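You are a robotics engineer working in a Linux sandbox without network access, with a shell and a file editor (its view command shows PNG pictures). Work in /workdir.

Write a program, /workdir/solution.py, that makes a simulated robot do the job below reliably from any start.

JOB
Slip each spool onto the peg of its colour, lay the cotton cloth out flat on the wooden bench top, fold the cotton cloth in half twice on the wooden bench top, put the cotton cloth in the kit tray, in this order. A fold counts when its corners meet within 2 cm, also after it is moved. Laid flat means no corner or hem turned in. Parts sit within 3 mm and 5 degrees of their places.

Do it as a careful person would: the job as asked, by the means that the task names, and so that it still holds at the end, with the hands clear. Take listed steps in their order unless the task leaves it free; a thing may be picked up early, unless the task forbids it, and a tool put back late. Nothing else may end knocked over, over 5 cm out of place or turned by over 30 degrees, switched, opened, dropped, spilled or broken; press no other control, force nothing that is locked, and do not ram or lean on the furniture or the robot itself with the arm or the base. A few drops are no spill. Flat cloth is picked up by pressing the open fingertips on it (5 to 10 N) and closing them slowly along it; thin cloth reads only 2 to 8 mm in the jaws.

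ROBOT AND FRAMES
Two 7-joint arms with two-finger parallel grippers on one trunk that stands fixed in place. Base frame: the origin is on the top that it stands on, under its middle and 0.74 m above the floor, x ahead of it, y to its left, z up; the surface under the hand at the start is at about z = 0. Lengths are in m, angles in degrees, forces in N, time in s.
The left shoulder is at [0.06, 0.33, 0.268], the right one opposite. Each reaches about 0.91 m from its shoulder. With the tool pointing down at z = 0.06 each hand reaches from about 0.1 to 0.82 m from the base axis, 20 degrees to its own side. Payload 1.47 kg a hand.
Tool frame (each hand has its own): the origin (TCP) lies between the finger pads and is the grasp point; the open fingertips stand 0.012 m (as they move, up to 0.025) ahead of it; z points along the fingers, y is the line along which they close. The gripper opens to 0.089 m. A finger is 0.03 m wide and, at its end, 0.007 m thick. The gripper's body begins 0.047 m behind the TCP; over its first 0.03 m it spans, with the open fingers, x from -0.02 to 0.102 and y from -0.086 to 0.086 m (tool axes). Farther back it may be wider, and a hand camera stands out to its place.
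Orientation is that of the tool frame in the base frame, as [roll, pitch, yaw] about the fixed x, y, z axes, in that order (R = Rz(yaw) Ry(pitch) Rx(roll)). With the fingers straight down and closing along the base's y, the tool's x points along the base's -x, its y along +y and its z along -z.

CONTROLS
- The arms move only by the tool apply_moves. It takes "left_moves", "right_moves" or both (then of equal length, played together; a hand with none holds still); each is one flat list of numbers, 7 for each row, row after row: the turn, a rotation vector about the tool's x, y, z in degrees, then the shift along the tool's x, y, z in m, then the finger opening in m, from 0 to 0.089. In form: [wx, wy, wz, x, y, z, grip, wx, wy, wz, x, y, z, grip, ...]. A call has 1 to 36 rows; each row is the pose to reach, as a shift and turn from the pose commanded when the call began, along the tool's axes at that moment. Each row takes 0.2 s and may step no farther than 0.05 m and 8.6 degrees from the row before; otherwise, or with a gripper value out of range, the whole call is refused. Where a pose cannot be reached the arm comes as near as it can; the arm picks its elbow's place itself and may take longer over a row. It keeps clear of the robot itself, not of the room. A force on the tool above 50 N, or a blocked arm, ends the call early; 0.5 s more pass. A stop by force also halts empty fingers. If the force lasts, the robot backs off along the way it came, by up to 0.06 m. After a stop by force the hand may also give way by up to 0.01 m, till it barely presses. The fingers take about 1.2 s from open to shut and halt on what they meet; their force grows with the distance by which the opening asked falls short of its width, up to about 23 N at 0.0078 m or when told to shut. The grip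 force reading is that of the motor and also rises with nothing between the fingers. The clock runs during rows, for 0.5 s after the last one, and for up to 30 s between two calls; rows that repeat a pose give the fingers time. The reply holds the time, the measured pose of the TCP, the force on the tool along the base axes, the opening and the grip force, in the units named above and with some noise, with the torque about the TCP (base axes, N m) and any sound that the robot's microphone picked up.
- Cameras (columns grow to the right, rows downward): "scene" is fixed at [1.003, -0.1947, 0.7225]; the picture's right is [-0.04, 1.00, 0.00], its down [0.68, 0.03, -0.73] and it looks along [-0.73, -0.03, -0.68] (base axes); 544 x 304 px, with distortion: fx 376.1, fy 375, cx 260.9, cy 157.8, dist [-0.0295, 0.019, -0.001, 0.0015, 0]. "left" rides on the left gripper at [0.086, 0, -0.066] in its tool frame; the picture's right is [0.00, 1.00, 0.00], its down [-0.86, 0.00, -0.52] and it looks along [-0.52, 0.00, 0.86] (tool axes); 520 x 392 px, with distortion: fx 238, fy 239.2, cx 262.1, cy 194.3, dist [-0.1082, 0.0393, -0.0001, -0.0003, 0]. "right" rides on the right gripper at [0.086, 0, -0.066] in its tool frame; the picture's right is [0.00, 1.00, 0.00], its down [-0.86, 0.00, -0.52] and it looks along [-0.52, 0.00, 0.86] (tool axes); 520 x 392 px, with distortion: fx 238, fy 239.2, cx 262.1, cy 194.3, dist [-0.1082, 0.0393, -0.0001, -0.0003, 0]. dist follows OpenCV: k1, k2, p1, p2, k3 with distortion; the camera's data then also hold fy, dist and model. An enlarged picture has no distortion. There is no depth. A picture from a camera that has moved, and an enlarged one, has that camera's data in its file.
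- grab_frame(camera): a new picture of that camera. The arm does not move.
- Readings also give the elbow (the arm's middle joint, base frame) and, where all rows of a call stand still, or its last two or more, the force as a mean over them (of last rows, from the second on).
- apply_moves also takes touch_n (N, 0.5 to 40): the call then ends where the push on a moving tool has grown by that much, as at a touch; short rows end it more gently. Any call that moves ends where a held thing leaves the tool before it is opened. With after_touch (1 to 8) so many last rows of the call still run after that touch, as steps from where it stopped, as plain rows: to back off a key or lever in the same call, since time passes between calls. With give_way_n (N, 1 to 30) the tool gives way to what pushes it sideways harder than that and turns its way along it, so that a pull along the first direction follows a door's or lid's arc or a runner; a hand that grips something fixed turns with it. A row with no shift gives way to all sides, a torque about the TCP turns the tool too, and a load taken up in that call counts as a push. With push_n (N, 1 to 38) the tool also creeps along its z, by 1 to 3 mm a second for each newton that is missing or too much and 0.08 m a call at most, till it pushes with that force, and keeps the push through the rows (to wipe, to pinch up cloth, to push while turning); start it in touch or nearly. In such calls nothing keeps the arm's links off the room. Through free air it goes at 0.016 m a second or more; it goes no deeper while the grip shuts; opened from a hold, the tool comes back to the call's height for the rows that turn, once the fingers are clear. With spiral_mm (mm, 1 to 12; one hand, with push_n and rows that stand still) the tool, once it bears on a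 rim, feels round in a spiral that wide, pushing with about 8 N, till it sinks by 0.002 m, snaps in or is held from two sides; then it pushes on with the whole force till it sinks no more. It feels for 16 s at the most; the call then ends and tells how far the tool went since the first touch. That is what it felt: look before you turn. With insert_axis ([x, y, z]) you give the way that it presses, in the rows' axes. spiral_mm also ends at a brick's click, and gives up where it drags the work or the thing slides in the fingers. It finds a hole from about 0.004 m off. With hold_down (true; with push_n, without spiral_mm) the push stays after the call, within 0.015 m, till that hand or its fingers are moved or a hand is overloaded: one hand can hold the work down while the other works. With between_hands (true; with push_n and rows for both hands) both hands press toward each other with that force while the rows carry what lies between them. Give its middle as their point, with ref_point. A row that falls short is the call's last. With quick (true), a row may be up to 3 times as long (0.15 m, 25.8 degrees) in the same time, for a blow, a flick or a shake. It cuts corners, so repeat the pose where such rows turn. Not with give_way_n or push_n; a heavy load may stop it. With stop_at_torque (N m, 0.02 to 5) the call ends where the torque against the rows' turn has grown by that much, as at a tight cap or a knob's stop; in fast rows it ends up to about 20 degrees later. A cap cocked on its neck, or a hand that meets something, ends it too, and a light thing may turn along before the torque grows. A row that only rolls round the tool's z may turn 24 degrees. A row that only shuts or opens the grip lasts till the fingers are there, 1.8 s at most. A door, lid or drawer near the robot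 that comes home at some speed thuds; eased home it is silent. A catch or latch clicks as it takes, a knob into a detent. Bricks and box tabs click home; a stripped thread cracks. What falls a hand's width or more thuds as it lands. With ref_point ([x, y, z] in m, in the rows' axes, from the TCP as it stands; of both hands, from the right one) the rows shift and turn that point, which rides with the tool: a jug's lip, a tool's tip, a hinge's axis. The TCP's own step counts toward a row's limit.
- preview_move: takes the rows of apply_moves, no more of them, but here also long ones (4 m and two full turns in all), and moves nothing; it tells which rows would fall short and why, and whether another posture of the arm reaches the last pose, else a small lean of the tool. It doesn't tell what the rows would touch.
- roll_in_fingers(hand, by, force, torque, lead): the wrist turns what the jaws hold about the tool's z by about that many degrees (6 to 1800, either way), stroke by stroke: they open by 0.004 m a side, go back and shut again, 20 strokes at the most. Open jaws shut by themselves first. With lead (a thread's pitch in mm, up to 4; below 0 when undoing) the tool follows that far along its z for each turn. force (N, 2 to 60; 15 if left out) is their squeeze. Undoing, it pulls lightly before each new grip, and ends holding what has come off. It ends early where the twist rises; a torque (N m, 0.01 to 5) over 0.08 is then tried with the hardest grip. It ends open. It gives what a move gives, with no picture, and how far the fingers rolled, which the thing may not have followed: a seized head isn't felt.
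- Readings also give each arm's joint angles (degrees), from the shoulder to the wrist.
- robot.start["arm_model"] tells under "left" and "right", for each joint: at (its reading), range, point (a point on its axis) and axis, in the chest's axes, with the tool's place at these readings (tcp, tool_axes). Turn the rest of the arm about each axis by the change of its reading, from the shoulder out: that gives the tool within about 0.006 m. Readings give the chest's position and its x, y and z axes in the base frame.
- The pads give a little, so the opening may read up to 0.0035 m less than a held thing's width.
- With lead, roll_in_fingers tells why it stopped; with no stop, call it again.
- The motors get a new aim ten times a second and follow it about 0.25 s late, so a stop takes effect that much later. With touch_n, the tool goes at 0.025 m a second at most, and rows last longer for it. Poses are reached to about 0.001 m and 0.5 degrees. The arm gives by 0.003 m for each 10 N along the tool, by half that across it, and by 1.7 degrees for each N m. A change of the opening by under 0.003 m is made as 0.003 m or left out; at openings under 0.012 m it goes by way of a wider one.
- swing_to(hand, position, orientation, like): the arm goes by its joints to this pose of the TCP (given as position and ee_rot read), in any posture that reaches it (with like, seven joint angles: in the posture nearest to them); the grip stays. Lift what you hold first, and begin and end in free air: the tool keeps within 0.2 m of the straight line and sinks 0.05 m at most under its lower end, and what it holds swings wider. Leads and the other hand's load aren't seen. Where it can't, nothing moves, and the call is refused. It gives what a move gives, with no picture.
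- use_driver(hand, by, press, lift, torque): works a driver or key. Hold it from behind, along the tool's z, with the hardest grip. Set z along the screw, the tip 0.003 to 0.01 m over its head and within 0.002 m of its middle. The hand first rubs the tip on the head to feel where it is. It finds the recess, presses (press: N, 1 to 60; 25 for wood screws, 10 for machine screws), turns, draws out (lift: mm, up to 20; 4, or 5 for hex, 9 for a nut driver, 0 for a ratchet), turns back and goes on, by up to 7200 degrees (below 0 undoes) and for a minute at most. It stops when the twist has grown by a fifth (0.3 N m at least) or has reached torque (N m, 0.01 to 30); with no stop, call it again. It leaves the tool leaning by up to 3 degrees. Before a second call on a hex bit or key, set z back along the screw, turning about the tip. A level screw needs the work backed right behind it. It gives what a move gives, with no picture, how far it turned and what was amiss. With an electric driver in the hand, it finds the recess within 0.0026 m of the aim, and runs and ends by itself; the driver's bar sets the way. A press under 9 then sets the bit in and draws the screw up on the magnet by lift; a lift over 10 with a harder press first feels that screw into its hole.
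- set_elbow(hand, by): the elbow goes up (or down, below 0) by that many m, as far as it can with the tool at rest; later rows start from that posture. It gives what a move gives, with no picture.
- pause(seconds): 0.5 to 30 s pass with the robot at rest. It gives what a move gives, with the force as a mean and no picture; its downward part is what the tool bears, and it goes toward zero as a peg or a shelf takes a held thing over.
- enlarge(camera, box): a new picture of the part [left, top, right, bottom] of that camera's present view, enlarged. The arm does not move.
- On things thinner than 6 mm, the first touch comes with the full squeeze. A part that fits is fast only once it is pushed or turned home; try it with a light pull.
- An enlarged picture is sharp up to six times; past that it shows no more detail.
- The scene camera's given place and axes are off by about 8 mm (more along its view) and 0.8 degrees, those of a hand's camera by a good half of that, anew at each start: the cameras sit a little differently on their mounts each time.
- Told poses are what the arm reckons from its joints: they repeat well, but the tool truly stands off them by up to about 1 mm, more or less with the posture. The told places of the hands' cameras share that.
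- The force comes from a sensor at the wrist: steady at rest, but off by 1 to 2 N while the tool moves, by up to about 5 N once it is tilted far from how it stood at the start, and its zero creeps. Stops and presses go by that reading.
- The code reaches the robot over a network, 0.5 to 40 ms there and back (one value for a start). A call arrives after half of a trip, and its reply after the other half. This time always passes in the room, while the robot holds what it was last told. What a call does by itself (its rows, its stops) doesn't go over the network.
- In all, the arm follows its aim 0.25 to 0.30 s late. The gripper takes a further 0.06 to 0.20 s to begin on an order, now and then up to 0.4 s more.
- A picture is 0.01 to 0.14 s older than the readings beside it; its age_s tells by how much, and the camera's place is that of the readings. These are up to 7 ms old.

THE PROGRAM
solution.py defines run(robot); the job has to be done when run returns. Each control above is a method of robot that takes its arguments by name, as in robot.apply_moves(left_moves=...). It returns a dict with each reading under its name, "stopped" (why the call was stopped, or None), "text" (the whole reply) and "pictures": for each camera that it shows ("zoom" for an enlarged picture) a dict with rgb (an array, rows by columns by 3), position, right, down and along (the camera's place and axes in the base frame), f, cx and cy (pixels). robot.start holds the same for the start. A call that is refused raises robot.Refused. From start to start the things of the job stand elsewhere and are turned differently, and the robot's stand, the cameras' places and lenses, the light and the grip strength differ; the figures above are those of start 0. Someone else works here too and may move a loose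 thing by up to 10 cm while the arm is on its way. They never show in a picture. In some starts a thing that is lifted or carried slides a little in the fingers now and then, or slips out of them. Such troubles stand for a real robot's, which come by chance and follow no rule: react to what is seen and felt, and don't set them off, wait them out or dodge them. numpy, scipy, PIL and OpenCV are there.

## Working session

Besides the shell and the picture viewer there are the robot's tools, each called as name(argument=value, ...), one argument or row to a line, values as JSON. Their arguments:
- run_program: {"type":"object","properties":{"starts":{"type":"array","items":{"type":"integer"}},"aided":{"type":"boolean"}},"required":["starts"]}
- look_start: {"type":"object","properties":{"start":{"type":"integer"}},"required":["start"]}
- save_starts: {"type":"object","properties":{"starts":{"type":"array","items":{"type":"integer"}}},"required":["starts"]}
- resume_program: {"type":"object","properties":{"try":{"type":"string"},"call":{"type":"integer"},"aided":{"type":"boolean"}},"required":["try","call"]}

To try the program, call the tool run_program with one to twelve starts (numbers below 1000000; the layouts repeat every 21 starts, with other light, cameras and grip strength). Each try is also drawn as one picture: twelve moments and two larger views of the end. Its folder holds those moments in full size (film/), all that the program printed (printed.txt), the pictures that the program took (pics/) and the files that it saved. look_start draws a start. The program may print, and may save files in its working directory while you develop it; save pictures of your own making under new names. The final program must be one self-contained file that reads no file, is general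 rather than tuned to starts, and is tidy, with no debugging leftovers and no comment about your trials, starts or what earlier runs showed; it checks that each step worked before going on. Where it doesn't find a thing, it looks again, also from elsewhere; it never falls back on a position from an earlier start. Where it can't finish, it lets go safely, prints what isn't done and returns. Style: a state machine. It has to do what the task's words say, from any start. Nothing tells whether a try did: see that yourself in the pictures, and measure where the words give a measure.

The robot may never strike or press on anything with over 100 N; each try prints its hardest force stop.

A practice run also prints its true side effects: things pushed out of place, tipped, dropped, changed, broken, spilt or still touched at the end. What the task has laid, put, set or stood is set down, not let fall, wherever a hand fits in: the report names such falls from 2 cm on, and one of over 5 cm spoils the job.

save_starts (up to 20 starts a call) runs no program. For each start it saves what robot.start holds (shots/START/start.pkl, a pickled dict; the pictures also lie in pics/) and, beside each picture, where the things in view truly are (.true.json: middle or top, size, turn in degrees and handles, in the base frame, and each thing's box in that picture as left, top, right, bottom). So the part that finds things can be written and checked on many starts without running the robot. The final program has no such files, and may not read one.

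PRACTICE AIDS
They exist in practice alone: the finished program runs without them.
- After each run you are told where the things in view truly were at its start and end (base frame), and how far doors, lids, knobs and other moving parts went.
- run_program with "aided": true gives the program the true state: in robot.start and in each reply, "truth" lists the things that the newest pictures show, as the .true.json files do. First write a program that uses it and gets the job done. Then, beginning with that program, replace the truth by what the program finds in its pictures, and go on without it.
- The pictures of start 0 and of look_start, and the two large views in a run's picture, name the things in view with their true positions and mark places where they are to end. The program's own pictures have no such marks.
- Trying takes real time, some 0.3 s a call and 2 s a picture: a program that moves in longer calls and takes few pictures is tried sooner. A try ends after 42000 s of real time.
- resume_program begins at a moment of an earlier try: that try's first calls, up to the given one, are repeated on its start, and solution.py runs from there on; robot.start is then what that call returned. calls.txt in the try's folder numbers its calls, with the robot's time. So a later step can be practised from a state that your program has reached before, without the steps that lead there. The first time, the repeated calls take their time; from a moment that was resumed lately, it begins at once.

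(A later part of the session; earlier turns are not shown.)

run_program(
  starts=[172,174,175,177,178,180,181,183,184,186,187,189],
  aided=true,
)

```text
start 172: the program ran to its end; ended at 462 s after 243 calls; force stops 0; side effects: none; picture: runs/052_start172/film.png
truly, at the start (base frame, m): twine spool middle [0.316, 0.304, 0.027], turned 78.0 degrees; twine spool middle [0.416, 0.292, 0.027], turned 78.0 degrees; twine spool middle [0.354, 0.428, 0.027], turned 78.0 degrees; twine spool middle [0.446, 0.383, 0.027], turned 78.0 degrees; cotton cloth middle [0.267, -0.302, 0.022], its own corners [[0.166, -0.359, 0.002], [0.271, -0.348, 0.001], [0.346, -0.41, 0.001], [0.275, -0.192, 0.001]], 29% lying open; wooden bench top top [0.217, 0.18, 0.0], turned 90.0 degrees; kit tray top [0.386, 0.35, 0.006], turned -102.0 degrees; kit tray middle [0.417, 0.343, 0.025], turned -102.0 degrees
truly, at the end (base frame, m): twine spool middle [0.56, 0.407, 0.027], turned 87.0 degrees; twine spool middle [0.548, 0.348, 0.027], turned 85.0 degrees; twine spool middle [0.535, 0.29, 0.027], turned 54.0 degrees; twine spool middle [0.522, 0.231, 0.027], turned 64.0 degrees; cotton cloth middle [0.382, 0.36, 0.01], its own corners [[0.321, 0.456, 0.009], [0.319, 0.46, 0.008], [0.324, 0.459, 0.007], [0.312, 0.455, 0.009]], 26% lying open; wooden bench top top [0.217, 0.18, 0.0], turned 90.0 degrees; kit tray top [0.386, 0.352, 0.006], turned -102.0 degrees; kit tray middle [0.417, 0.345, 0.025], turned -102.0 degrees

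start 174: the program ran to its end; ended at 1292 s after 643 calls; force stops 0; side effects: none; picture: runs/052_start174/film.png
truly, at the start (base frame, m): twine spool middle [0.376, 0.237, 0.027], turned 150.0 degrees; twine spool middle [0.416, 0.329, 0.027], turned 150.0 degrees; twine spool middle [0.268, 0.31, 0.027], turned 150.0 degrees; twine spool middle [0.339, 0.385, 0.027], turned 150.0 degrees; cotton cloth middle [0.23, -0.342, 0.025], its own corners [[0.204, -0.465, 0.001], [0.276, -0.387, 0.001], [0.287, -0.361, 0.003], [0.178, -0.259, 0.001]], 24% lying open; wooden bench top top [0.167, 0.18, 0.0], turned 90.0 degrees; kit tray top [0.352, 0.318, 0.006], turned -30.0 degrees; kit tray middle [0.368, 0.345, 0.025], turned -30.0 degrees
truly, at the end (base frame, m): twine spool middle [0.354, 0.496, 0.027], turned -165.0 degrees; twine spool middle [0.406, 0.466, 0.027], turned 173.0 degrees; twine spool middle [0.457, 0.436, 0.027], turned 172.0 degrees; twine spool middle [0.51, 0.407, 0.027], turned 148.0 degrees; cotton cloth middle [0.458, -0.07, 0.007], its own corners [[0.402, -0.227, 0.005], [0.394, 0.098, 0.009], [0.463, 0.086, 0.002], [0.468, -0.232, 0.002]], 39% lying open; wooden bench top top [0.167, 0.18, 0.0], turned 90.0 degrees; kit tray top [0.352, 0.314, 0.006], turned -30.0 degrees; kit tray middle [0.368, 0.342, 0.025], turned -30.0 degrees

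start 175: the program ran to its end; ended at 52 s after 40 calls; force stops 0; side effects: none; picture: runs/052_start175/film.png
truly, at the start (base frame, m): twine spool middle [0.463, 0.205, 0.027], turned -132.0 degrees; twine spool middle [0.382, 0.264, 0.027], turned -132.0 degrees; twine spool middle [0.369, 0.114, 0.027], turned -132.0 degrees; twine spool middle [0.311, 0.2, 0.027], turned -132.0 degrees; cotton cloth middle [0.285, -0.361, 0.022], its own corners [[0.199, -0.453, 0.001], [0.303, -0.394, 0.001], [0.412, -0.392, 0.008], [0.206, -0.273, 0.001]], 29% lying open; wooden bench top top [0.218, 0.13, 0.0], turned 90.0 degrees; kit tray top [0.38, 0.199, 0.006], turned 48.0 degrees; kit tray middle [0.356, 0.22, 0.025], turned 48.0 degrees
truly, at the end (base frame, m): twine spool middle [0.463, 0.205, 0.027], turned -132.0 degrees; twine spool middle [0.382, 0.264, 0.027], turned -132.0 degrees; twine spool middle [0.369, 0.114, 0.027], turned -132.0 degrees; twine spool middle [0.311, 0.2, 0.027], turned -132.0 degrees; cotton cloth middle [0.285, -0.361, 0.022], its own corners [[0.199, -0.453, 0.001], [0.303, -0.394, 0.001], [0.412, -0.392, 0.008], [0.206, -0.273, 0.001]], 29% lying open; wooden bench top top [0.218, 0.13, 0.0], turned 90.0 degrees; kit tray top [0.38, 0.199, 0.006], turned 48.0 degrees; kit tray middle [0.356, 0.22, 0.025], turned 48.0 degrees

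start 177: the program ran to its end; ended at 713 s after 383 calls; force stops 0; side effects: none; picture: runs/052_start177/film.png
truly, at the start (base frame, m): twine spool middle [0.312, 0.392, 0.027], turned 31.0 degrees; twine spool middle [0.373, 0.311, 0.027], turned 31.0 degrees; twine spool middle [0.428, 0.451, 0.027], turned 31.0 degrees; twine spool middle [0.459, 0.352, 0.027], turned 31.0 degrees; cotton cloth middle [0.263, -0.359, 0.02], its own corners [[0.218, -0.48, 0.011], [0.309, -0.404, 0.001], [0.345, -0.399, 0.018], [0.201, -0.288, 0.001]], 28% lying open; wooden bench top top [0.218, 0.18, 0.0], turned 90.0 degrees; kit tray top [0.394, 0.373, 0.006], turned -149.0 degrees; kit tray middle [0.41, 0.346, 0.025], turned -149.0 degrees
truly, at the end (base frame, m): twine spool middle [0.555, 0.282, 0.027], turned 11.0 degrees; twine spool middle [0.502, 0.251, 0.027], turned 24.0 degrees; twine spool middle [0.452, 0.22, 0.027], turned -2.0 degrees; twine spool middle [0.401, 0.189, 0.027], turned 6.0 degrees; cotton cloth middle [0.382, 0.372, 0.009], its own corners [[0.272, 0.394, 0.012], [0.269, 0.402, 0.007], [0.268, 0.399, 0.007], [0.27, 0.393, 0.008]], 26% lying open; wooden bench top top [0.218, 0.18, 0.0], turned 90.0 degrees; kit tray top [0.395, 0.371, 0.006], turned -149.0 degrees; kit tray middle [0.411, 0.344, 0.025], turned -149.0 degrees

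start 178: the program ran to its end; ended at 400 s after 219 calls; force stops 0; side effects: none; picture: runs/052_start178/film.png
truly, at the start (base frame, m): twine spool middle [0.357, 0.366, 0.027], turned -21.0 degrees; twine spool middle [0.331, 0.269, 0.027], turned -21.0 degrees; twine spool middle [0.475, 0.311, 0.027], turned -21.0 degrees; twine spool middle [0.416, 0.226, 0.027], turned -21.0 degrees; cotton cloth middle [0.227, -0.374, 0.025], its own corners [[0.157, -0.471, 0.001], [0.246, -0.443, 0.018], [0.344, -0.434, 0.002], [0.171, -0.297, 0.001]], 24% lying open; kit tray top [0.392, 0.29, 0.006], turned 159.0 degrees; kit tray middle [0.381, 0.261, 0.025], turned 159.0 degrees
truly, at the end (base frame, m): twine spool middle [0.421, 0.11, 0.027], turned -59.0 degrees; twine spool middle [0.365, 0.13, 0.027], turned -42.0 degrees; twine spool middle [0.309, 0.153, 0.027], turned -53.0 degrees; twine spool middle [0.253, 0.174, 0.027], turned -44.0 degrees; cotton cloth middle [0.375, 0.29, 0.009], its own corners [[0.324, 0.398, 0.009], [0.325, 0.396, 0.008], [0.329, 0.396, 0.007], [0.325, 0.398, 0.01]], 26% lying open; wooden bench top top [0.218, 0.13, 0.0], turned 90.0 degrees; kit tray top [0.393, 0.29, 0.006], turned 159.0 degrees; kit tray middle [0.382, 0.261, 0.025], turned 159.0 degrees

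start 180: the program ran to its end; ended at 396 s after 221 calls; force stops 0; side effects: none; picture: runs/052_start180/film.png
truly, at the start (base frame, m): twine spool middle [0.453, 0.334, 0.027], turned -102.0 degrees; twine spool middle [0.353, 0.344, 0.027], turned -102.0 degrees; twine spool middle [0.417, 0.208, 0.027], turned -102.0 degrees; twine spool middle [0.324, 0.253, 0.027], turned -102.0 degrees; cotton cloth middle [0.312, -0.343, 0.026], its own corners [[0.224, -0.427, 0.013], [0.313, -0.405, 0.001], [0.407, -0.431, 0.004], [0.303, -0.241, 0.001]], 24% lying open; wooden bench top top [0.218, 0.18, 0.0], turned 90.0 degrees; kit tray top [0.384, 0.287, 0.006], turned 78.0 degrees; kit tray middle [0.353, 0.293, 0.025], turned 78.0 degrees
truly, at the end (base frame, m): twine spool middle [0.214, 0.227, 0.027], turned -136.0 degrees; twine spool middle [0.226, 0.286, 0.027], turned -119.0 degrees; twine spool middle [0.238, 0.344, 0.027], turned -77.0 degrees; twine spool middle [0.25, 0.403, 0.027], turned -63.0 degrees; cotton cloth middle [0.376, 0.288, 0.009], its own corners [[0.314, 0.386, 0.01], [0.312, 0.385, 0.009], [0.314, 0.385, 0.007], [0.313, 0.384, 0.01]], 26% lying open; wooden bench top top [0.218, 0.18, 0.0], turned 90.0 degrees; kit tray top [0.387, 0.284, 0.006], turned 79.0 degrees; kit tray middle [0.356, 0.29, 0.025], turned 79.0 degrees

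start 181: the program ran to its end; ended at 414 s after 225 calls; force stops 0; side effects: none; picture: runs/052_start181/film.png
truly, at the start (base frame, m): twine spool middle [0.283, 0.325, 0.027], turned 45.0 degrees; twine spool middle [0.361, 0.262, 0.027], turned 45.0 degrees; twine spool middle [0.382, 0.41, 0.027], turned 45.0 degrees; twine spool middle [0.435, 0.322, 0.027], turned 45.0 degrees; cotton cloth middle [0.273, -0.382, 0.024], its own corners [[0.189, -0.459, 0.008], [0.281, -0.423, 0.001], [0.37, -0.452, 0.028], [0.225, -0.333, 0.001]], 25% lying open; wooden bench top top [0.218, 0.18, 0.0], turned 90.0 degrees; kit tray top [0.367, 0.326, 0.006], turned -135.0 degrees; kit tray middle [0.389, 0.304, 0.025], turned -135.0 degrees
truly, at the end (base frame, m): twine spool middle [0.543, 0.273, 0.027], turned 39.0 degrees; twine spool middle [0.5, 0.23, 0.027], turned 45.0 degrees; twine spool middle [0.458, 0.188, 0.027], turned 43.0 degrees; twine spool middle [0.415, 0.145, 0.027], turned 18.0 degrees; cotton cloth middle [0.359, 0.325, 0.009], its own corners [[0.352, 0.444, 0.009], [0.349, 0.444, 0.01], [0.345, 0.442, 0.007], [0.345, 0.443, 0.008]], 26% lying open; wooden bench top top [0.218, 0.18, 0.0], turned 90.0 degrees; kit tray top [0.367, 0.322, 0.006], turned -135.0 degrees; kit tray middle [0.39, 0.3, 0.025], turned -135.0 degrees

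start 183: the program ran to its end; ended at 664 s after 343 calls; force stops 0; side effects: none; picture: runs/052_start183/film.png
truly, at the start (base frame, m): twine spool middle [0.415, 0.229, 0.027], turned -158.0 degrees; twine spool middle [0.369, 0.318, 0.027], turned -158.0 degrees; twine spool middle [0.291, 0.19, 0.027], turned -158.0 degrees; twine spool middle [0.277, 0.292, 0.027], turned -158.0 degrees; cotton cloth middle [0.278, -0.383, 0.021], its own corners [[0.177, -0.444, 0.001], [0.288, -0.44, 0.003], [0.342, -0.483, 0.012], [0.278, -0.264, 0.001]], 23% lying open; wooden bench top top [0.168, 0.13, 0.0], turned 90.0 degrees; kit tray top [0.338, 0.261, 0.006], turned 22.0 degrees; kit tray middle [0.326, 0.29, 0.025], turned 22.0 degrees
truly, at the end (base frame, m): twine spool middle [0.198, 0.372, 0.027], turned -124.0 degrees; twine spool middle [0.254, 0.394, 0.027], turned -138.0 degrees; twine spool middle [0.309, 0.415, 0.027], turned -107.0 degrees; twine spool middle [0.365, 0.438, 0.027], turned -128.0 degrees; cotton cloth middle [0.346, 0.259, 0.009], its own corners [[0.407, 0.349, 0.011], [0.408, 0.355, 0.011], [0.409, 0.36, 0.011], [0.41, 0.361, 0.007]], 26% lying open; wooden bench top top [0.168, 0.13, 0.0], turned 90.0 degrees; kit tray top [0.34, 0.258, 0.006], turned 22.0 degrees; kit tray middle [0.328, 0.287, 0.025], turned 22.0 degrees

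start 184: the program ran to its end; ended at 408 s after 220 calls; force stops 0; side effects: none; picture: runs/052_start184/film.png
truly, at the start (base frame, m): twine spool middle [0.522, 0.371, 0.027], turned -109.0 degrees; twine spool middle [0.424, 0.394, 0.027], turned -109.0 degrees; twine spool middle [0.469, 0.251, 0.027], turned -109.0 degrees; twine spool middle [0.383, 0.308, 0.027], turned -109.0 degrees; cotton cloth middle [0.28, -0.369, 0.024], its own corners [[0.223, -0.485, 0.004], [0.303, -0.405, 0.005], [0.37, -0.404, 0.027], [0.203, -0.293, 0.001]], 26% lying open; wooden bench top top [0.217, 0.18, 0.0], turned 90.0 degrees; kit tray top [0.447, 0.334, 0.006], turned 71.0 degrees; kit tray middle [0.417, 0.344, 0.025], turned 71.0 degrees
truly, at the end (base frame, m): twine spool middle [0.27, 0.304, 0.027], turned -122.0 degrees; twine spool middle [0.29, 0.361, 0.027], turned -112.0 degrees; twine spool middle [0.31, 0.417, 0.027], turned -80.0 degrees; twine spool middle [0.329, 0.473, 0.027], turned -78.0 degrees; cotton cloth middle [0.441, 0.337, 0.009], its own corners [[0.384, 0.445, 0.009], [0.393, 0.443, 0.007], [0.39, 0.443, 0.007], [0.389, 0.444, 0.008]], 26% lying open; wooden bench top top [0.217, 0.18, 0.0], turned 90.0 degrees; kit tray top [0.449, 0.335, 0.006], turned 70.0 degrees; kit tray middle [0.419, 0.346, 0.025], turned 70.0 degrees

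start 186: the program ran to its end; ended at 449 s after 239 calls; force stops 0; side effects: none; picture: runs/052_start186/film.png
truly, at the start (base frame, m): twine spool middle [0.365, 0.255, 0.027], turned 91.0 degrees; twine spool middle [0.465, 0.266, 0.027], turned 91.0 degrees; twine spool middle [0.373, 0.385, 0.027], turned 91.0 degrees; twine spool middle [0.473, 0.361, 0.027], turned 91.0 degrees; cotton cloth middle [0.3, -0.35, 0.021], its own corners [[0.192, -0.432, 0.012], [0.308, -0.413, 0.025], [0.426, -0.452, 0.001], [0.263, -0.254, 0.001]], 30% lying open; wooden bench top top [0.218, 0.18, 0.0], turned 90.0 degrees; kit tray top [0.423, 0.316, 0.006], turned -89.0 degrees; kit tray middle [0.454, 0.316, 0.025], turned -89.0 degrees
truly, at the end (base frame, m): twine spool middle [0.582, 0.406, 0.027], turned 113.0 degrees; twine spool middle [0.582, 0.346, 0.027], turned 102.0 degrees; twine spool middle [0.583, 0.286, 0.027], turned 75.0 degrees; twine spool middle [0.584, 0.226, 0.027], turned 75.0 degrees; cotton cloth middle [0.413, 0.315, 0.009], its own corners [[0.336, 0.401, 0.013], [0.332, 0.401, 0.007], [0.331, 0.401, 0.007], [0.333, 0.398, 0.014]], 26% lying open; wooden bench top top [0.218, 0.18, 0.0], turned 90.0 degrees; kit tray top [0.424, 0.314, 0.006], turned -89.0 degrees; kit tray middle [0.456, 0.315, 0.025], turned -89.0 degrees

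start 187: the program ran to its end; ended at 374 s after 199 calls; force stops 0; side effects: none; picture: runs/052_start187/film.png
truly, at the start (base frame, m): twine spool middle [0.308, 0.254, 0.027], turned 74.0 degrees; twine spool middle [0.407, 0.237, 0.027], turned 74.0 degrees; twine spool middle [0.353, 0.377, 0.027], turned 74.0 degrees; twine spool middle [0.442, 0.326, 0.027], turned 74.0 degrees; cotton cloth middle [0.301, -0.375, 0.021], its own corners [[0.231, -0.491, 0.01], [0.313, -0.42, 0.018], [0.417, -0.435, 0.001], [0.249, -0.281, 0.001]], 29% lying open; kit tray top [0.381, 0.296, 0.006], turned -106.0 degrees; kit tray middle [0.411, 0.288, 0.025], turned -106.0 degrees
truly, at the end (base frame, m): twine spool middle [0.558, 0.335, 0.027], turned 92.0 degrees; twine spool middle [0.542, 0.277, 0.027], turned 83.0 degrees; twine spool middle [0.525, 0.22, 0.027], turned 53.0 degrees; twine spool middle [0.508, 0.162, 0.027], turned 54.0 degrees; cotton cloth middle [0.376, 0.291, 0.009], its own corners [[0.322, 0.398, 0.008], [0.317, 0.393, 0.008], [0.321, 0.391, 0.007], [0.321, 0.399, 0.009]], 26% lying open; wooden bench top top [0.218, 0.13, 0.0], turned 90.0 degrees; kit tray top [0.381, 0.293, 0.006], turned -106.0 degrees; kit tray middle [0.411, 0.285, 0.025], turned -106.0 degrees

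start 189: the program ran to its end; ended at 632 s after 331 calls; force stops 0; side effects: none; picture: runs/052_start189/film.png
truly, at the start (base frame, m): twine spool middle [0.4, 0.128, 0.027], turned -14.0 degrees; twine spool middle [0.386, 0.028, 0.027], turned -14.0 degrees; twine spool middle [0.524, 0.087, 0.027], turned -14.0 degrees; twine spool middle [0.476, -0.004, 0.027], turned -14.0 degrees; cotton cloth middle [0.206, -0.63, 0.023], its own corners [[0.118, -0.717, 0.009], [0.224, -0.697, 0.001], [0.267, -0.711, 0.032], [0.175, -0.555, 0.001]], 27% lying open; wooden bench top top [0.217, -0.12, 0.0], turned 90.0 degrees; kit tray top [0.444, 0.057, 0.006], turned 166.0 degrees; kit tray middle [0.437, 0.026, 0.025], turned 166.0 degrees
truly, at the end (base frame, m): twine spool middle [0.495, -0.119, 0.027], turned -29.0 degrees; twine spool middle [0.437, -0.105, 0.027], turned -20.0 degrees; twine spool middle [0.378, -0.09, 0.027], turned -38.0 degrees; twine spool middle [0.32, -0.076, 0.027], turned -33.0 degrees; cotton cloth middle [0.437, 0.07, 0.009], its own corners [[0.375, 0.17, 0.012], [0.38, 0.175, 0.007], [0.374, 0.161, 0.015], [0.377, 0.165, 0.013]], 26% lying open; wooden bench top top [0.217, -0.12, 0.0], turned 90.0 degrees; kit tray top [0.445, 0.056, 0.006], turned 166.0 degrees; kit tray middle [0.437, 0.026, 0.025], turned 166.0 degrees
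```

```bash
cd /workdir; cat runs/052_start175/log.txt | cut -c1-260 | head -90; python3 dev/seq.py 052
```

```text
STATE survey t 0 real 0
  [1] t=5.8 l swing p=[0.5363, 0.1598, 0.2799] o=[-110, 0, 0] F=[-0.3, 0.0, -0.1] w=0.0887 gf=0.0 j=[25, 6, -5, 102, 0, 73, 89]  
  [2] t=11.1 r swing p=[0.537, -0.1597, 0.2802] o=[110, 0, 0] F=[-0.1, 0.0, 0.0] w=0.0887 gf=0.1 j=[23, 6, -4, 102, 1, 73, 89]  
  [3] t=12.1 l p=[0.4798, 0.1805, 0.2796] o=[-110, 0, 0] F=[0.0, 0.1, -0.5] w=0.0887 gf=0.0 j=[25, -6, -5, 115, -1, 71, 90]  
  [3] t=12.1 r p=[0.4796, -0.18, 0.2797] o=[110, 0, 0] F=[-0.1, 0.1, 0.1] w=0.0887 gf=0.0 j=[24, -6, -4, 115, -1, 71, 90]  
  [6] t=13.5 l p=[0.5006, 0.1594, 0.1706] o=[-140, 0, 0] F=[-0.2, 0.1, 0.0] w=0.0887 gf=0.1 j=[25, 4, -4, 122, 1, 54, 60]  
  [6] t=13.5 r p=[0.5, -0.1599, 0.1698] o=[140, 0, 0] F=[-0.1, -0.2, -0.1] w=0.0887 gf=0.1 j=[24, 4, -3, 122, 1, 54, 60]  
  [9] t=17.1 l swing p=[0.4499, 0.3999, 0.2798] o=[110, 0, 0] F=[-0.1, -0.1, -0.2] w=0.0887 gf=0.1 j=[-8, -16, -2, 125, -1, 71, -80]  
  [10] t=20.6 r swing p=[0.4499, -0.3996, 0.2803] o=[-110, 0, 0] F=[-0.2, -0.1, 0.2] w=0.0887 gf=0.0 j=[-8, -16, -2, 125, 0, 71, -80]  
  [13] t=23.2 l swing p=[0.45, 0.2798, 0.4002] o=[-180, -4, 2] F=[0.0, -0.1, -0.4] w=0.0887 gf=0.0 j=[7, -11, 1, 100, -2, 96, 8]  
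  [14] t=25.7 r swing p=[0.4502, -0.2797, 0.4] o=[-180, -4, -2] F=[-0.2, -0.1, -0.1] w=0.0887 gf=0.2 j=[7, -11, 1, 100, -2, 95, 8]  
TROUBLE the right camera sees too little bare wood ['survey:1957', 'survey:1031'] rack-2
TRUE trouble call 16 [[199, -453, 1], [303, -394, 1], [412, -392, 8], [206, -273, 1]] open 0.29 top 0.078 spread [120, 238]
survey: the right camera sees too little bare wood
STATE survey t 25.7 real 29
  [17] t=30.4 l swing p=[0.4797, 0.43, 0.2799] o=[110, 0, 0] F=[-0.2, 0.2, -0.3] w=0.0887 gf=0.1 j=[-8, -9, -5, 118, -1, 71, -83]  
  [18] t=33.0 r swing p=[0.4798, -0.4303, 0.2792] o=[-110, 0, 0] F=[-0.2, 0.2, 0.0] w=0.0887 gf=0.0 j=[-9, -9, -4, 118, -1, 71, -83]  
  [21] t=35.6 l p=[0.4802, 0.3095, 0.4002] o=[-180, 12, 0] F=[-0.1, -0.1, -0.3] w=0.0887 gf=0.1 j=[-15, -20, 14, 112, 5, 76, -2]  
  [21] t=35.6 r p=[0.4802, -0.3097, 0.4013] o=[-180, 12, 0] F=[-0.4, 0.2, 0.0] w=0.0887 gf=0.1 j=[-15, -20, 14, 112, 5, 76, -2]  
  [24] t=38.1 l swing p=[0.51, 0.21, 0.2798] o=[-110, 0, 0] F=[0.0, -0.2, -0.1] w=0.0887 gf=0.0 j=[11, -2, 4, 111, 0, 71, 85]  
  [25] t=40.6 r swing p=[0.5099, -0.2098, 0.2799] o=[110, 0, 0] F=[-0.5, 0.1, -0.2] w=0.0887 gf=0.1 j=[11, -2, 4, 111, 0, 71, 85]  
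  [28] t=42.1 l p=[0.5295, 0.1897, 0.1702] o=[-140, 0, 0] F=[-0.6, -0.2, -0.2] w=0.0887 gf=0.0 j=[11, 8, 6, 118, -1, 55, 57]  
  [28] t=42.1 r p=[0.5297, -0.1903, 0.1698] o=[140, 0, 0] F=[-0.2, -0.1, 0.1] w=0.0887 gf=0.1 j=[11, 8, 5, 118, -1, 55, 57]  
TROUBLE the right camera sees too little bare wood ['survey:1957', 'survey:1031'] rack-2
TRUE trouble call 30 [[199, -453, 1], [303, -394, 1], [412, -392, 8], [206, -273, 1]] open 0.29 top 0.078 spread [120, 238]
survey: the right camera sees too little bare wood
STATE survey t 42.1 real 47
  [31] t=46.1 l swing p=[0.5101, 0.3408, 0.4006] o=[180, 12, 0] F=[0.1, 0.2, -0.2] w=0.0887 gf=0.1 j=[-1, -14, 0, 107, 0, 75, -1]  
  [32] t=48.2 r swing p=[0.51, -0.3409, 0.4003] o=[-180, 12, 0] F=[-0.1, -0.2, -0.1] w=0.0887 gf=0.1 j=[-1, -14, -1, 107, 0, 75, -2]  
  [35] t=50.9 l p=[0.5398, 0.2395, 0.2795] o=[-110, 0, 0] F=[0.1, 0.0, -0.3] w=0.0887 gf=0.1 j=[0, 2, 10, 106, 0, 72, 81]  
  [35] t=50.9 r p=[0.5402, -0.2392, 0.2798] o=[110, 0, 0] F=[0.0, -1.0, 0.0] w=0.0887 gf=0.0 j=[1, 2, 10, 106, 0, 72, 81]  
  [38] t=52.4 l p=[0.5608, 0.2202, 0.1706] o=[-140, 0, 0] F=[-0.3, -0.1, -0.5] w=0.0887 gf=0.1 j=[1, 12, 12, 113, -2, 56, 54]  
  [38] t=52.4 r p=[0.5599, -0.2192, 0.1697] o=[140, 0, 0] F=[-0.3, -0.3, -0.2] w=0.0887 gf=0.1 j=[1, 12, 12, 113, -3, 56, 55]  
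TROUBLE the right camera sees too little bare wood ['survey:1957', 'survey:1031'] rack-4
TRUE trouble call 40 [[199, -453, 1], [303, -394, 1], [412, -392, 8], [206, -273, 1]] open 0.29 top 0.078 spread [120, 238]
survey: the right camera sees too little bare wood
Not done: spools on their pegs, cloth laid quite flat, cloth folded twice, cloth in the tray
172 M M [75:0.29] L0(#0:2.3 H0.21,259) [94:0.57] L180(#0:2.0 H0.25,248) [113:0.54] L180(#0:3.1 H0.28,333) [131:0.72] h [146:0.99] sm [167:1.0] F1 [179:0.5/7] b [188:0.5/7] F2 [206:0.26/12] R [217:0.27/13] b [226:0.26/14] STOW [242:0.26/13] FIN t 459.2 real 1150 

174 M M [75:0.24] L0(#1:1.4 H0.09,316) [94:0.31] L0(fresh0:1.6 H0.15,222) [113:0.28] L180(#3:0.8 H0.06,263) [132:0.28] L0(fresh0:1.6 H0.07,218) [151:0.25] L180(#0:1.1 H0.04,348) [170:0.24] L0(fresh0:1.6 H0.04,247) [189:0.27] L180(#1:0.7 H0.03,128) [204:0.19] L0(fresh0:1.6 H0.14,301) [227:0.3] L180(#0:0.8 H0.08,272) [246:0.29] L0(fresh0:1.6 H0.14,241) [265:0.28] L0(#0:1.5 H0.23,233) [284:0.37] L180(#0:1.8 H0.21,260) [303:0.35] L0(fresh1:1.6 H0.19,248) [322:0.37] L0(#1:1.1 H0.12,273) [341:0.32] L0(fresh0:1.6 H0.08,244) [360:0.34] L180(#0:1.4 H0.10,304) [378:0.28] L0(fresh0:1.6 H0.12,268) [397:0.3] L180(#0:1.7 H0.27,268) [416:0.52] L0(#0:1.3 H0.27,237) [435:0.55] L180(#0:1.8 H0.27,278) [454:0.48] L0(fresh0:2.2 H0.25,243) [473:0.43] L180(#1:1.8 H0.26,208) [492:0.31] L180(fresh0:1.6 H0.11,289) [515:0.34] L180(#0:1.7 H0.22,253) [534:0.42] L0(fresh0:1.6 H0.20,248) [557:0.4] L180(#0:1.9 H0.22,278) [576:0.43] L180(#0:2.0 H0.24,280) [595:0.53] L180(#0:2.7 H0.22,305) [613:0.48] L180(#0:2.9 H0.26,313) [631:0.42] L0(fresh0:2.2 H0.18,257) t 1291.6 real 4294 

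175 !<the right camera sees too little bare wood> !<the right camera sees too little bare wood> !<the right camera sees too little bare wood> t 42.1 real 47 

177 M M [73:0.28] d(0.0) [87:0.43] L180(#0:1.9 H0.30,252) [111:0.59] L180(#0:2.4 H0.26,296) [130:0.61] L0(#0:2.7 H0.27,254) [150:0.63] L0(fresh0:2.2 H0.15,290) [169:0.44] L180(#0:1.7 H0.28,298) [184:0.66] h [198:0.9] L0(#0:3.3 H0.29,331) [216:0.8] h [231:0.98] sm [256:0.98] L0(#0:1.3 H0.28,328) [274:0.82] h [288:1.0] sm [309:1.0] F1 [321:0.5/5] b [330:0.51/5] F2 [348:0.27/8] R [359:0.26/8] b [368:0.27/12] STOW [382:0.26/10] FIN t 711.8 real 1757 

178 M M [72:0.24] L0(#0:2.2 H0.28,343) [90:0.77] h [104:1.0] h [120:1.0] sm [141:1.0] F1 [157:0.53/4] b [166:0.52/8] F2 [184:0.27/6] R [195:0.26/6] b [204:0.26/6] STOW [218:0.26/6] FIN t 397.9 real 940 

180 M M [74:0.24] L0(#0:1.8 H0.28,337) [92:0.76] h [106:1.0] h [120:1.0] sm [141:1.0] F1 [157:0.5/7] b [166:0.52/13] F2 [184:0.26/8] R [195:0.26/7] b [204:0.27/8] STOW [220:0.26/3] FIN t 393.5 real 921 

181 M !<stopped in row 7 (left hand): the held thing > M M [84:0.25] d(0.01) [98:0.5] L180(#0:2.3 H0.30,333) [116:0.82] h [130:1.0] sm [149:1.0] F1 [165:0.5/6] b [174:0.5/11] F2 [192:0.26/14] R [203:0.26/12] b [212:0.26/12] STOW [224:0.26/8] FIN t 412.0 real 996 

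183 M M [76:0.23] L0(#0:0.9 H0.27,278) [95:0.44] L180(#0:2.2 H0.19,296) [114:0.33] L180(#0:1.9 H0.20,297) [133:0.25] L180(#0:2.2 H0.19,345) [151:0.32] L0(fresh0:2.8 H0.21,289) [174:0.4] L180(#0:2.1 H0.20,332) [192:0.31] L0(fresh0:1.6 H0.27,235) [211:0.44] L180(#0:2.5 H0.32,327) [225:0.71] h [240:0.99] sm [263:1.0] F1 [279:0.49/4] b [289:0.49/8] F2 [305:0.25/11] R [317:0.27/9] b [326:0.26/15] STOW [342:0.26/13] FIN t 662.1 real 1796 

184 M M [71:0.26] L0(#0:1.9 H0.25,305) [90:0.69] L180(#0:3.5 H0.31,314) [108:0.78] h [122:1.0] sm [146:1.0] F1 [158:0.51/8] b [167:0.52/7] F2 [185:0.27/17] R [196:0.26/17] b [205:0.26/20] STOW [219:0.26/9] FIN t 405.7 real 1031 

186 M M [74:0.3] L0(#0:2.4 H0.23,302) [92:0.56] L180(#0:2.0 H0.28,287) [111:0.53] L180(#0:3.1 H0.29,327) [125:0.75] h [139:1.0] sm [165:1.0] F1 [177:0.5/6] b [186:0.52/14] F2 [204:0.27/5] R [215:0.26/4] b [224:0.26/4] STOW [238:0.26/8] FIN t 446.5 real 1184 

187 M M [72:0.29] L0(#0:2.6 H0.26,335) [90:0.77] h [104:1.0] sm [125:0.99] F1 [137:0.53/4] b [146:0.52/11] F2 [164:0.27/11] R [175:0.27/11] b [184:0.26/12] STOW [198:0.26/8] FIN t 372.0 real 890 

189 M M [79:0.27] d(0.56) [91:0.44] L180(#0:1.7 H0.14,296) [110:0.28] L0(fresh0:1.6 H0.06,316) [137:0.34] L180(#0:1.7 H0.27,267) [156:0.51] L180(#1:1.6 H0.26,317) [175:0.51] h [190:0.84] h [204:0.84] L0(#1:2.3 H0.28,294) [223:0.81] h [237:0.98] sm [256:0.99] F1 [268:0.5/3] b [277:0.49/7] F2 [293:0.27/8] R [305:0.26/7] b [314:0.26/25] STOW [330:0.26/17] FIN t 629.8 real 1626 
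```

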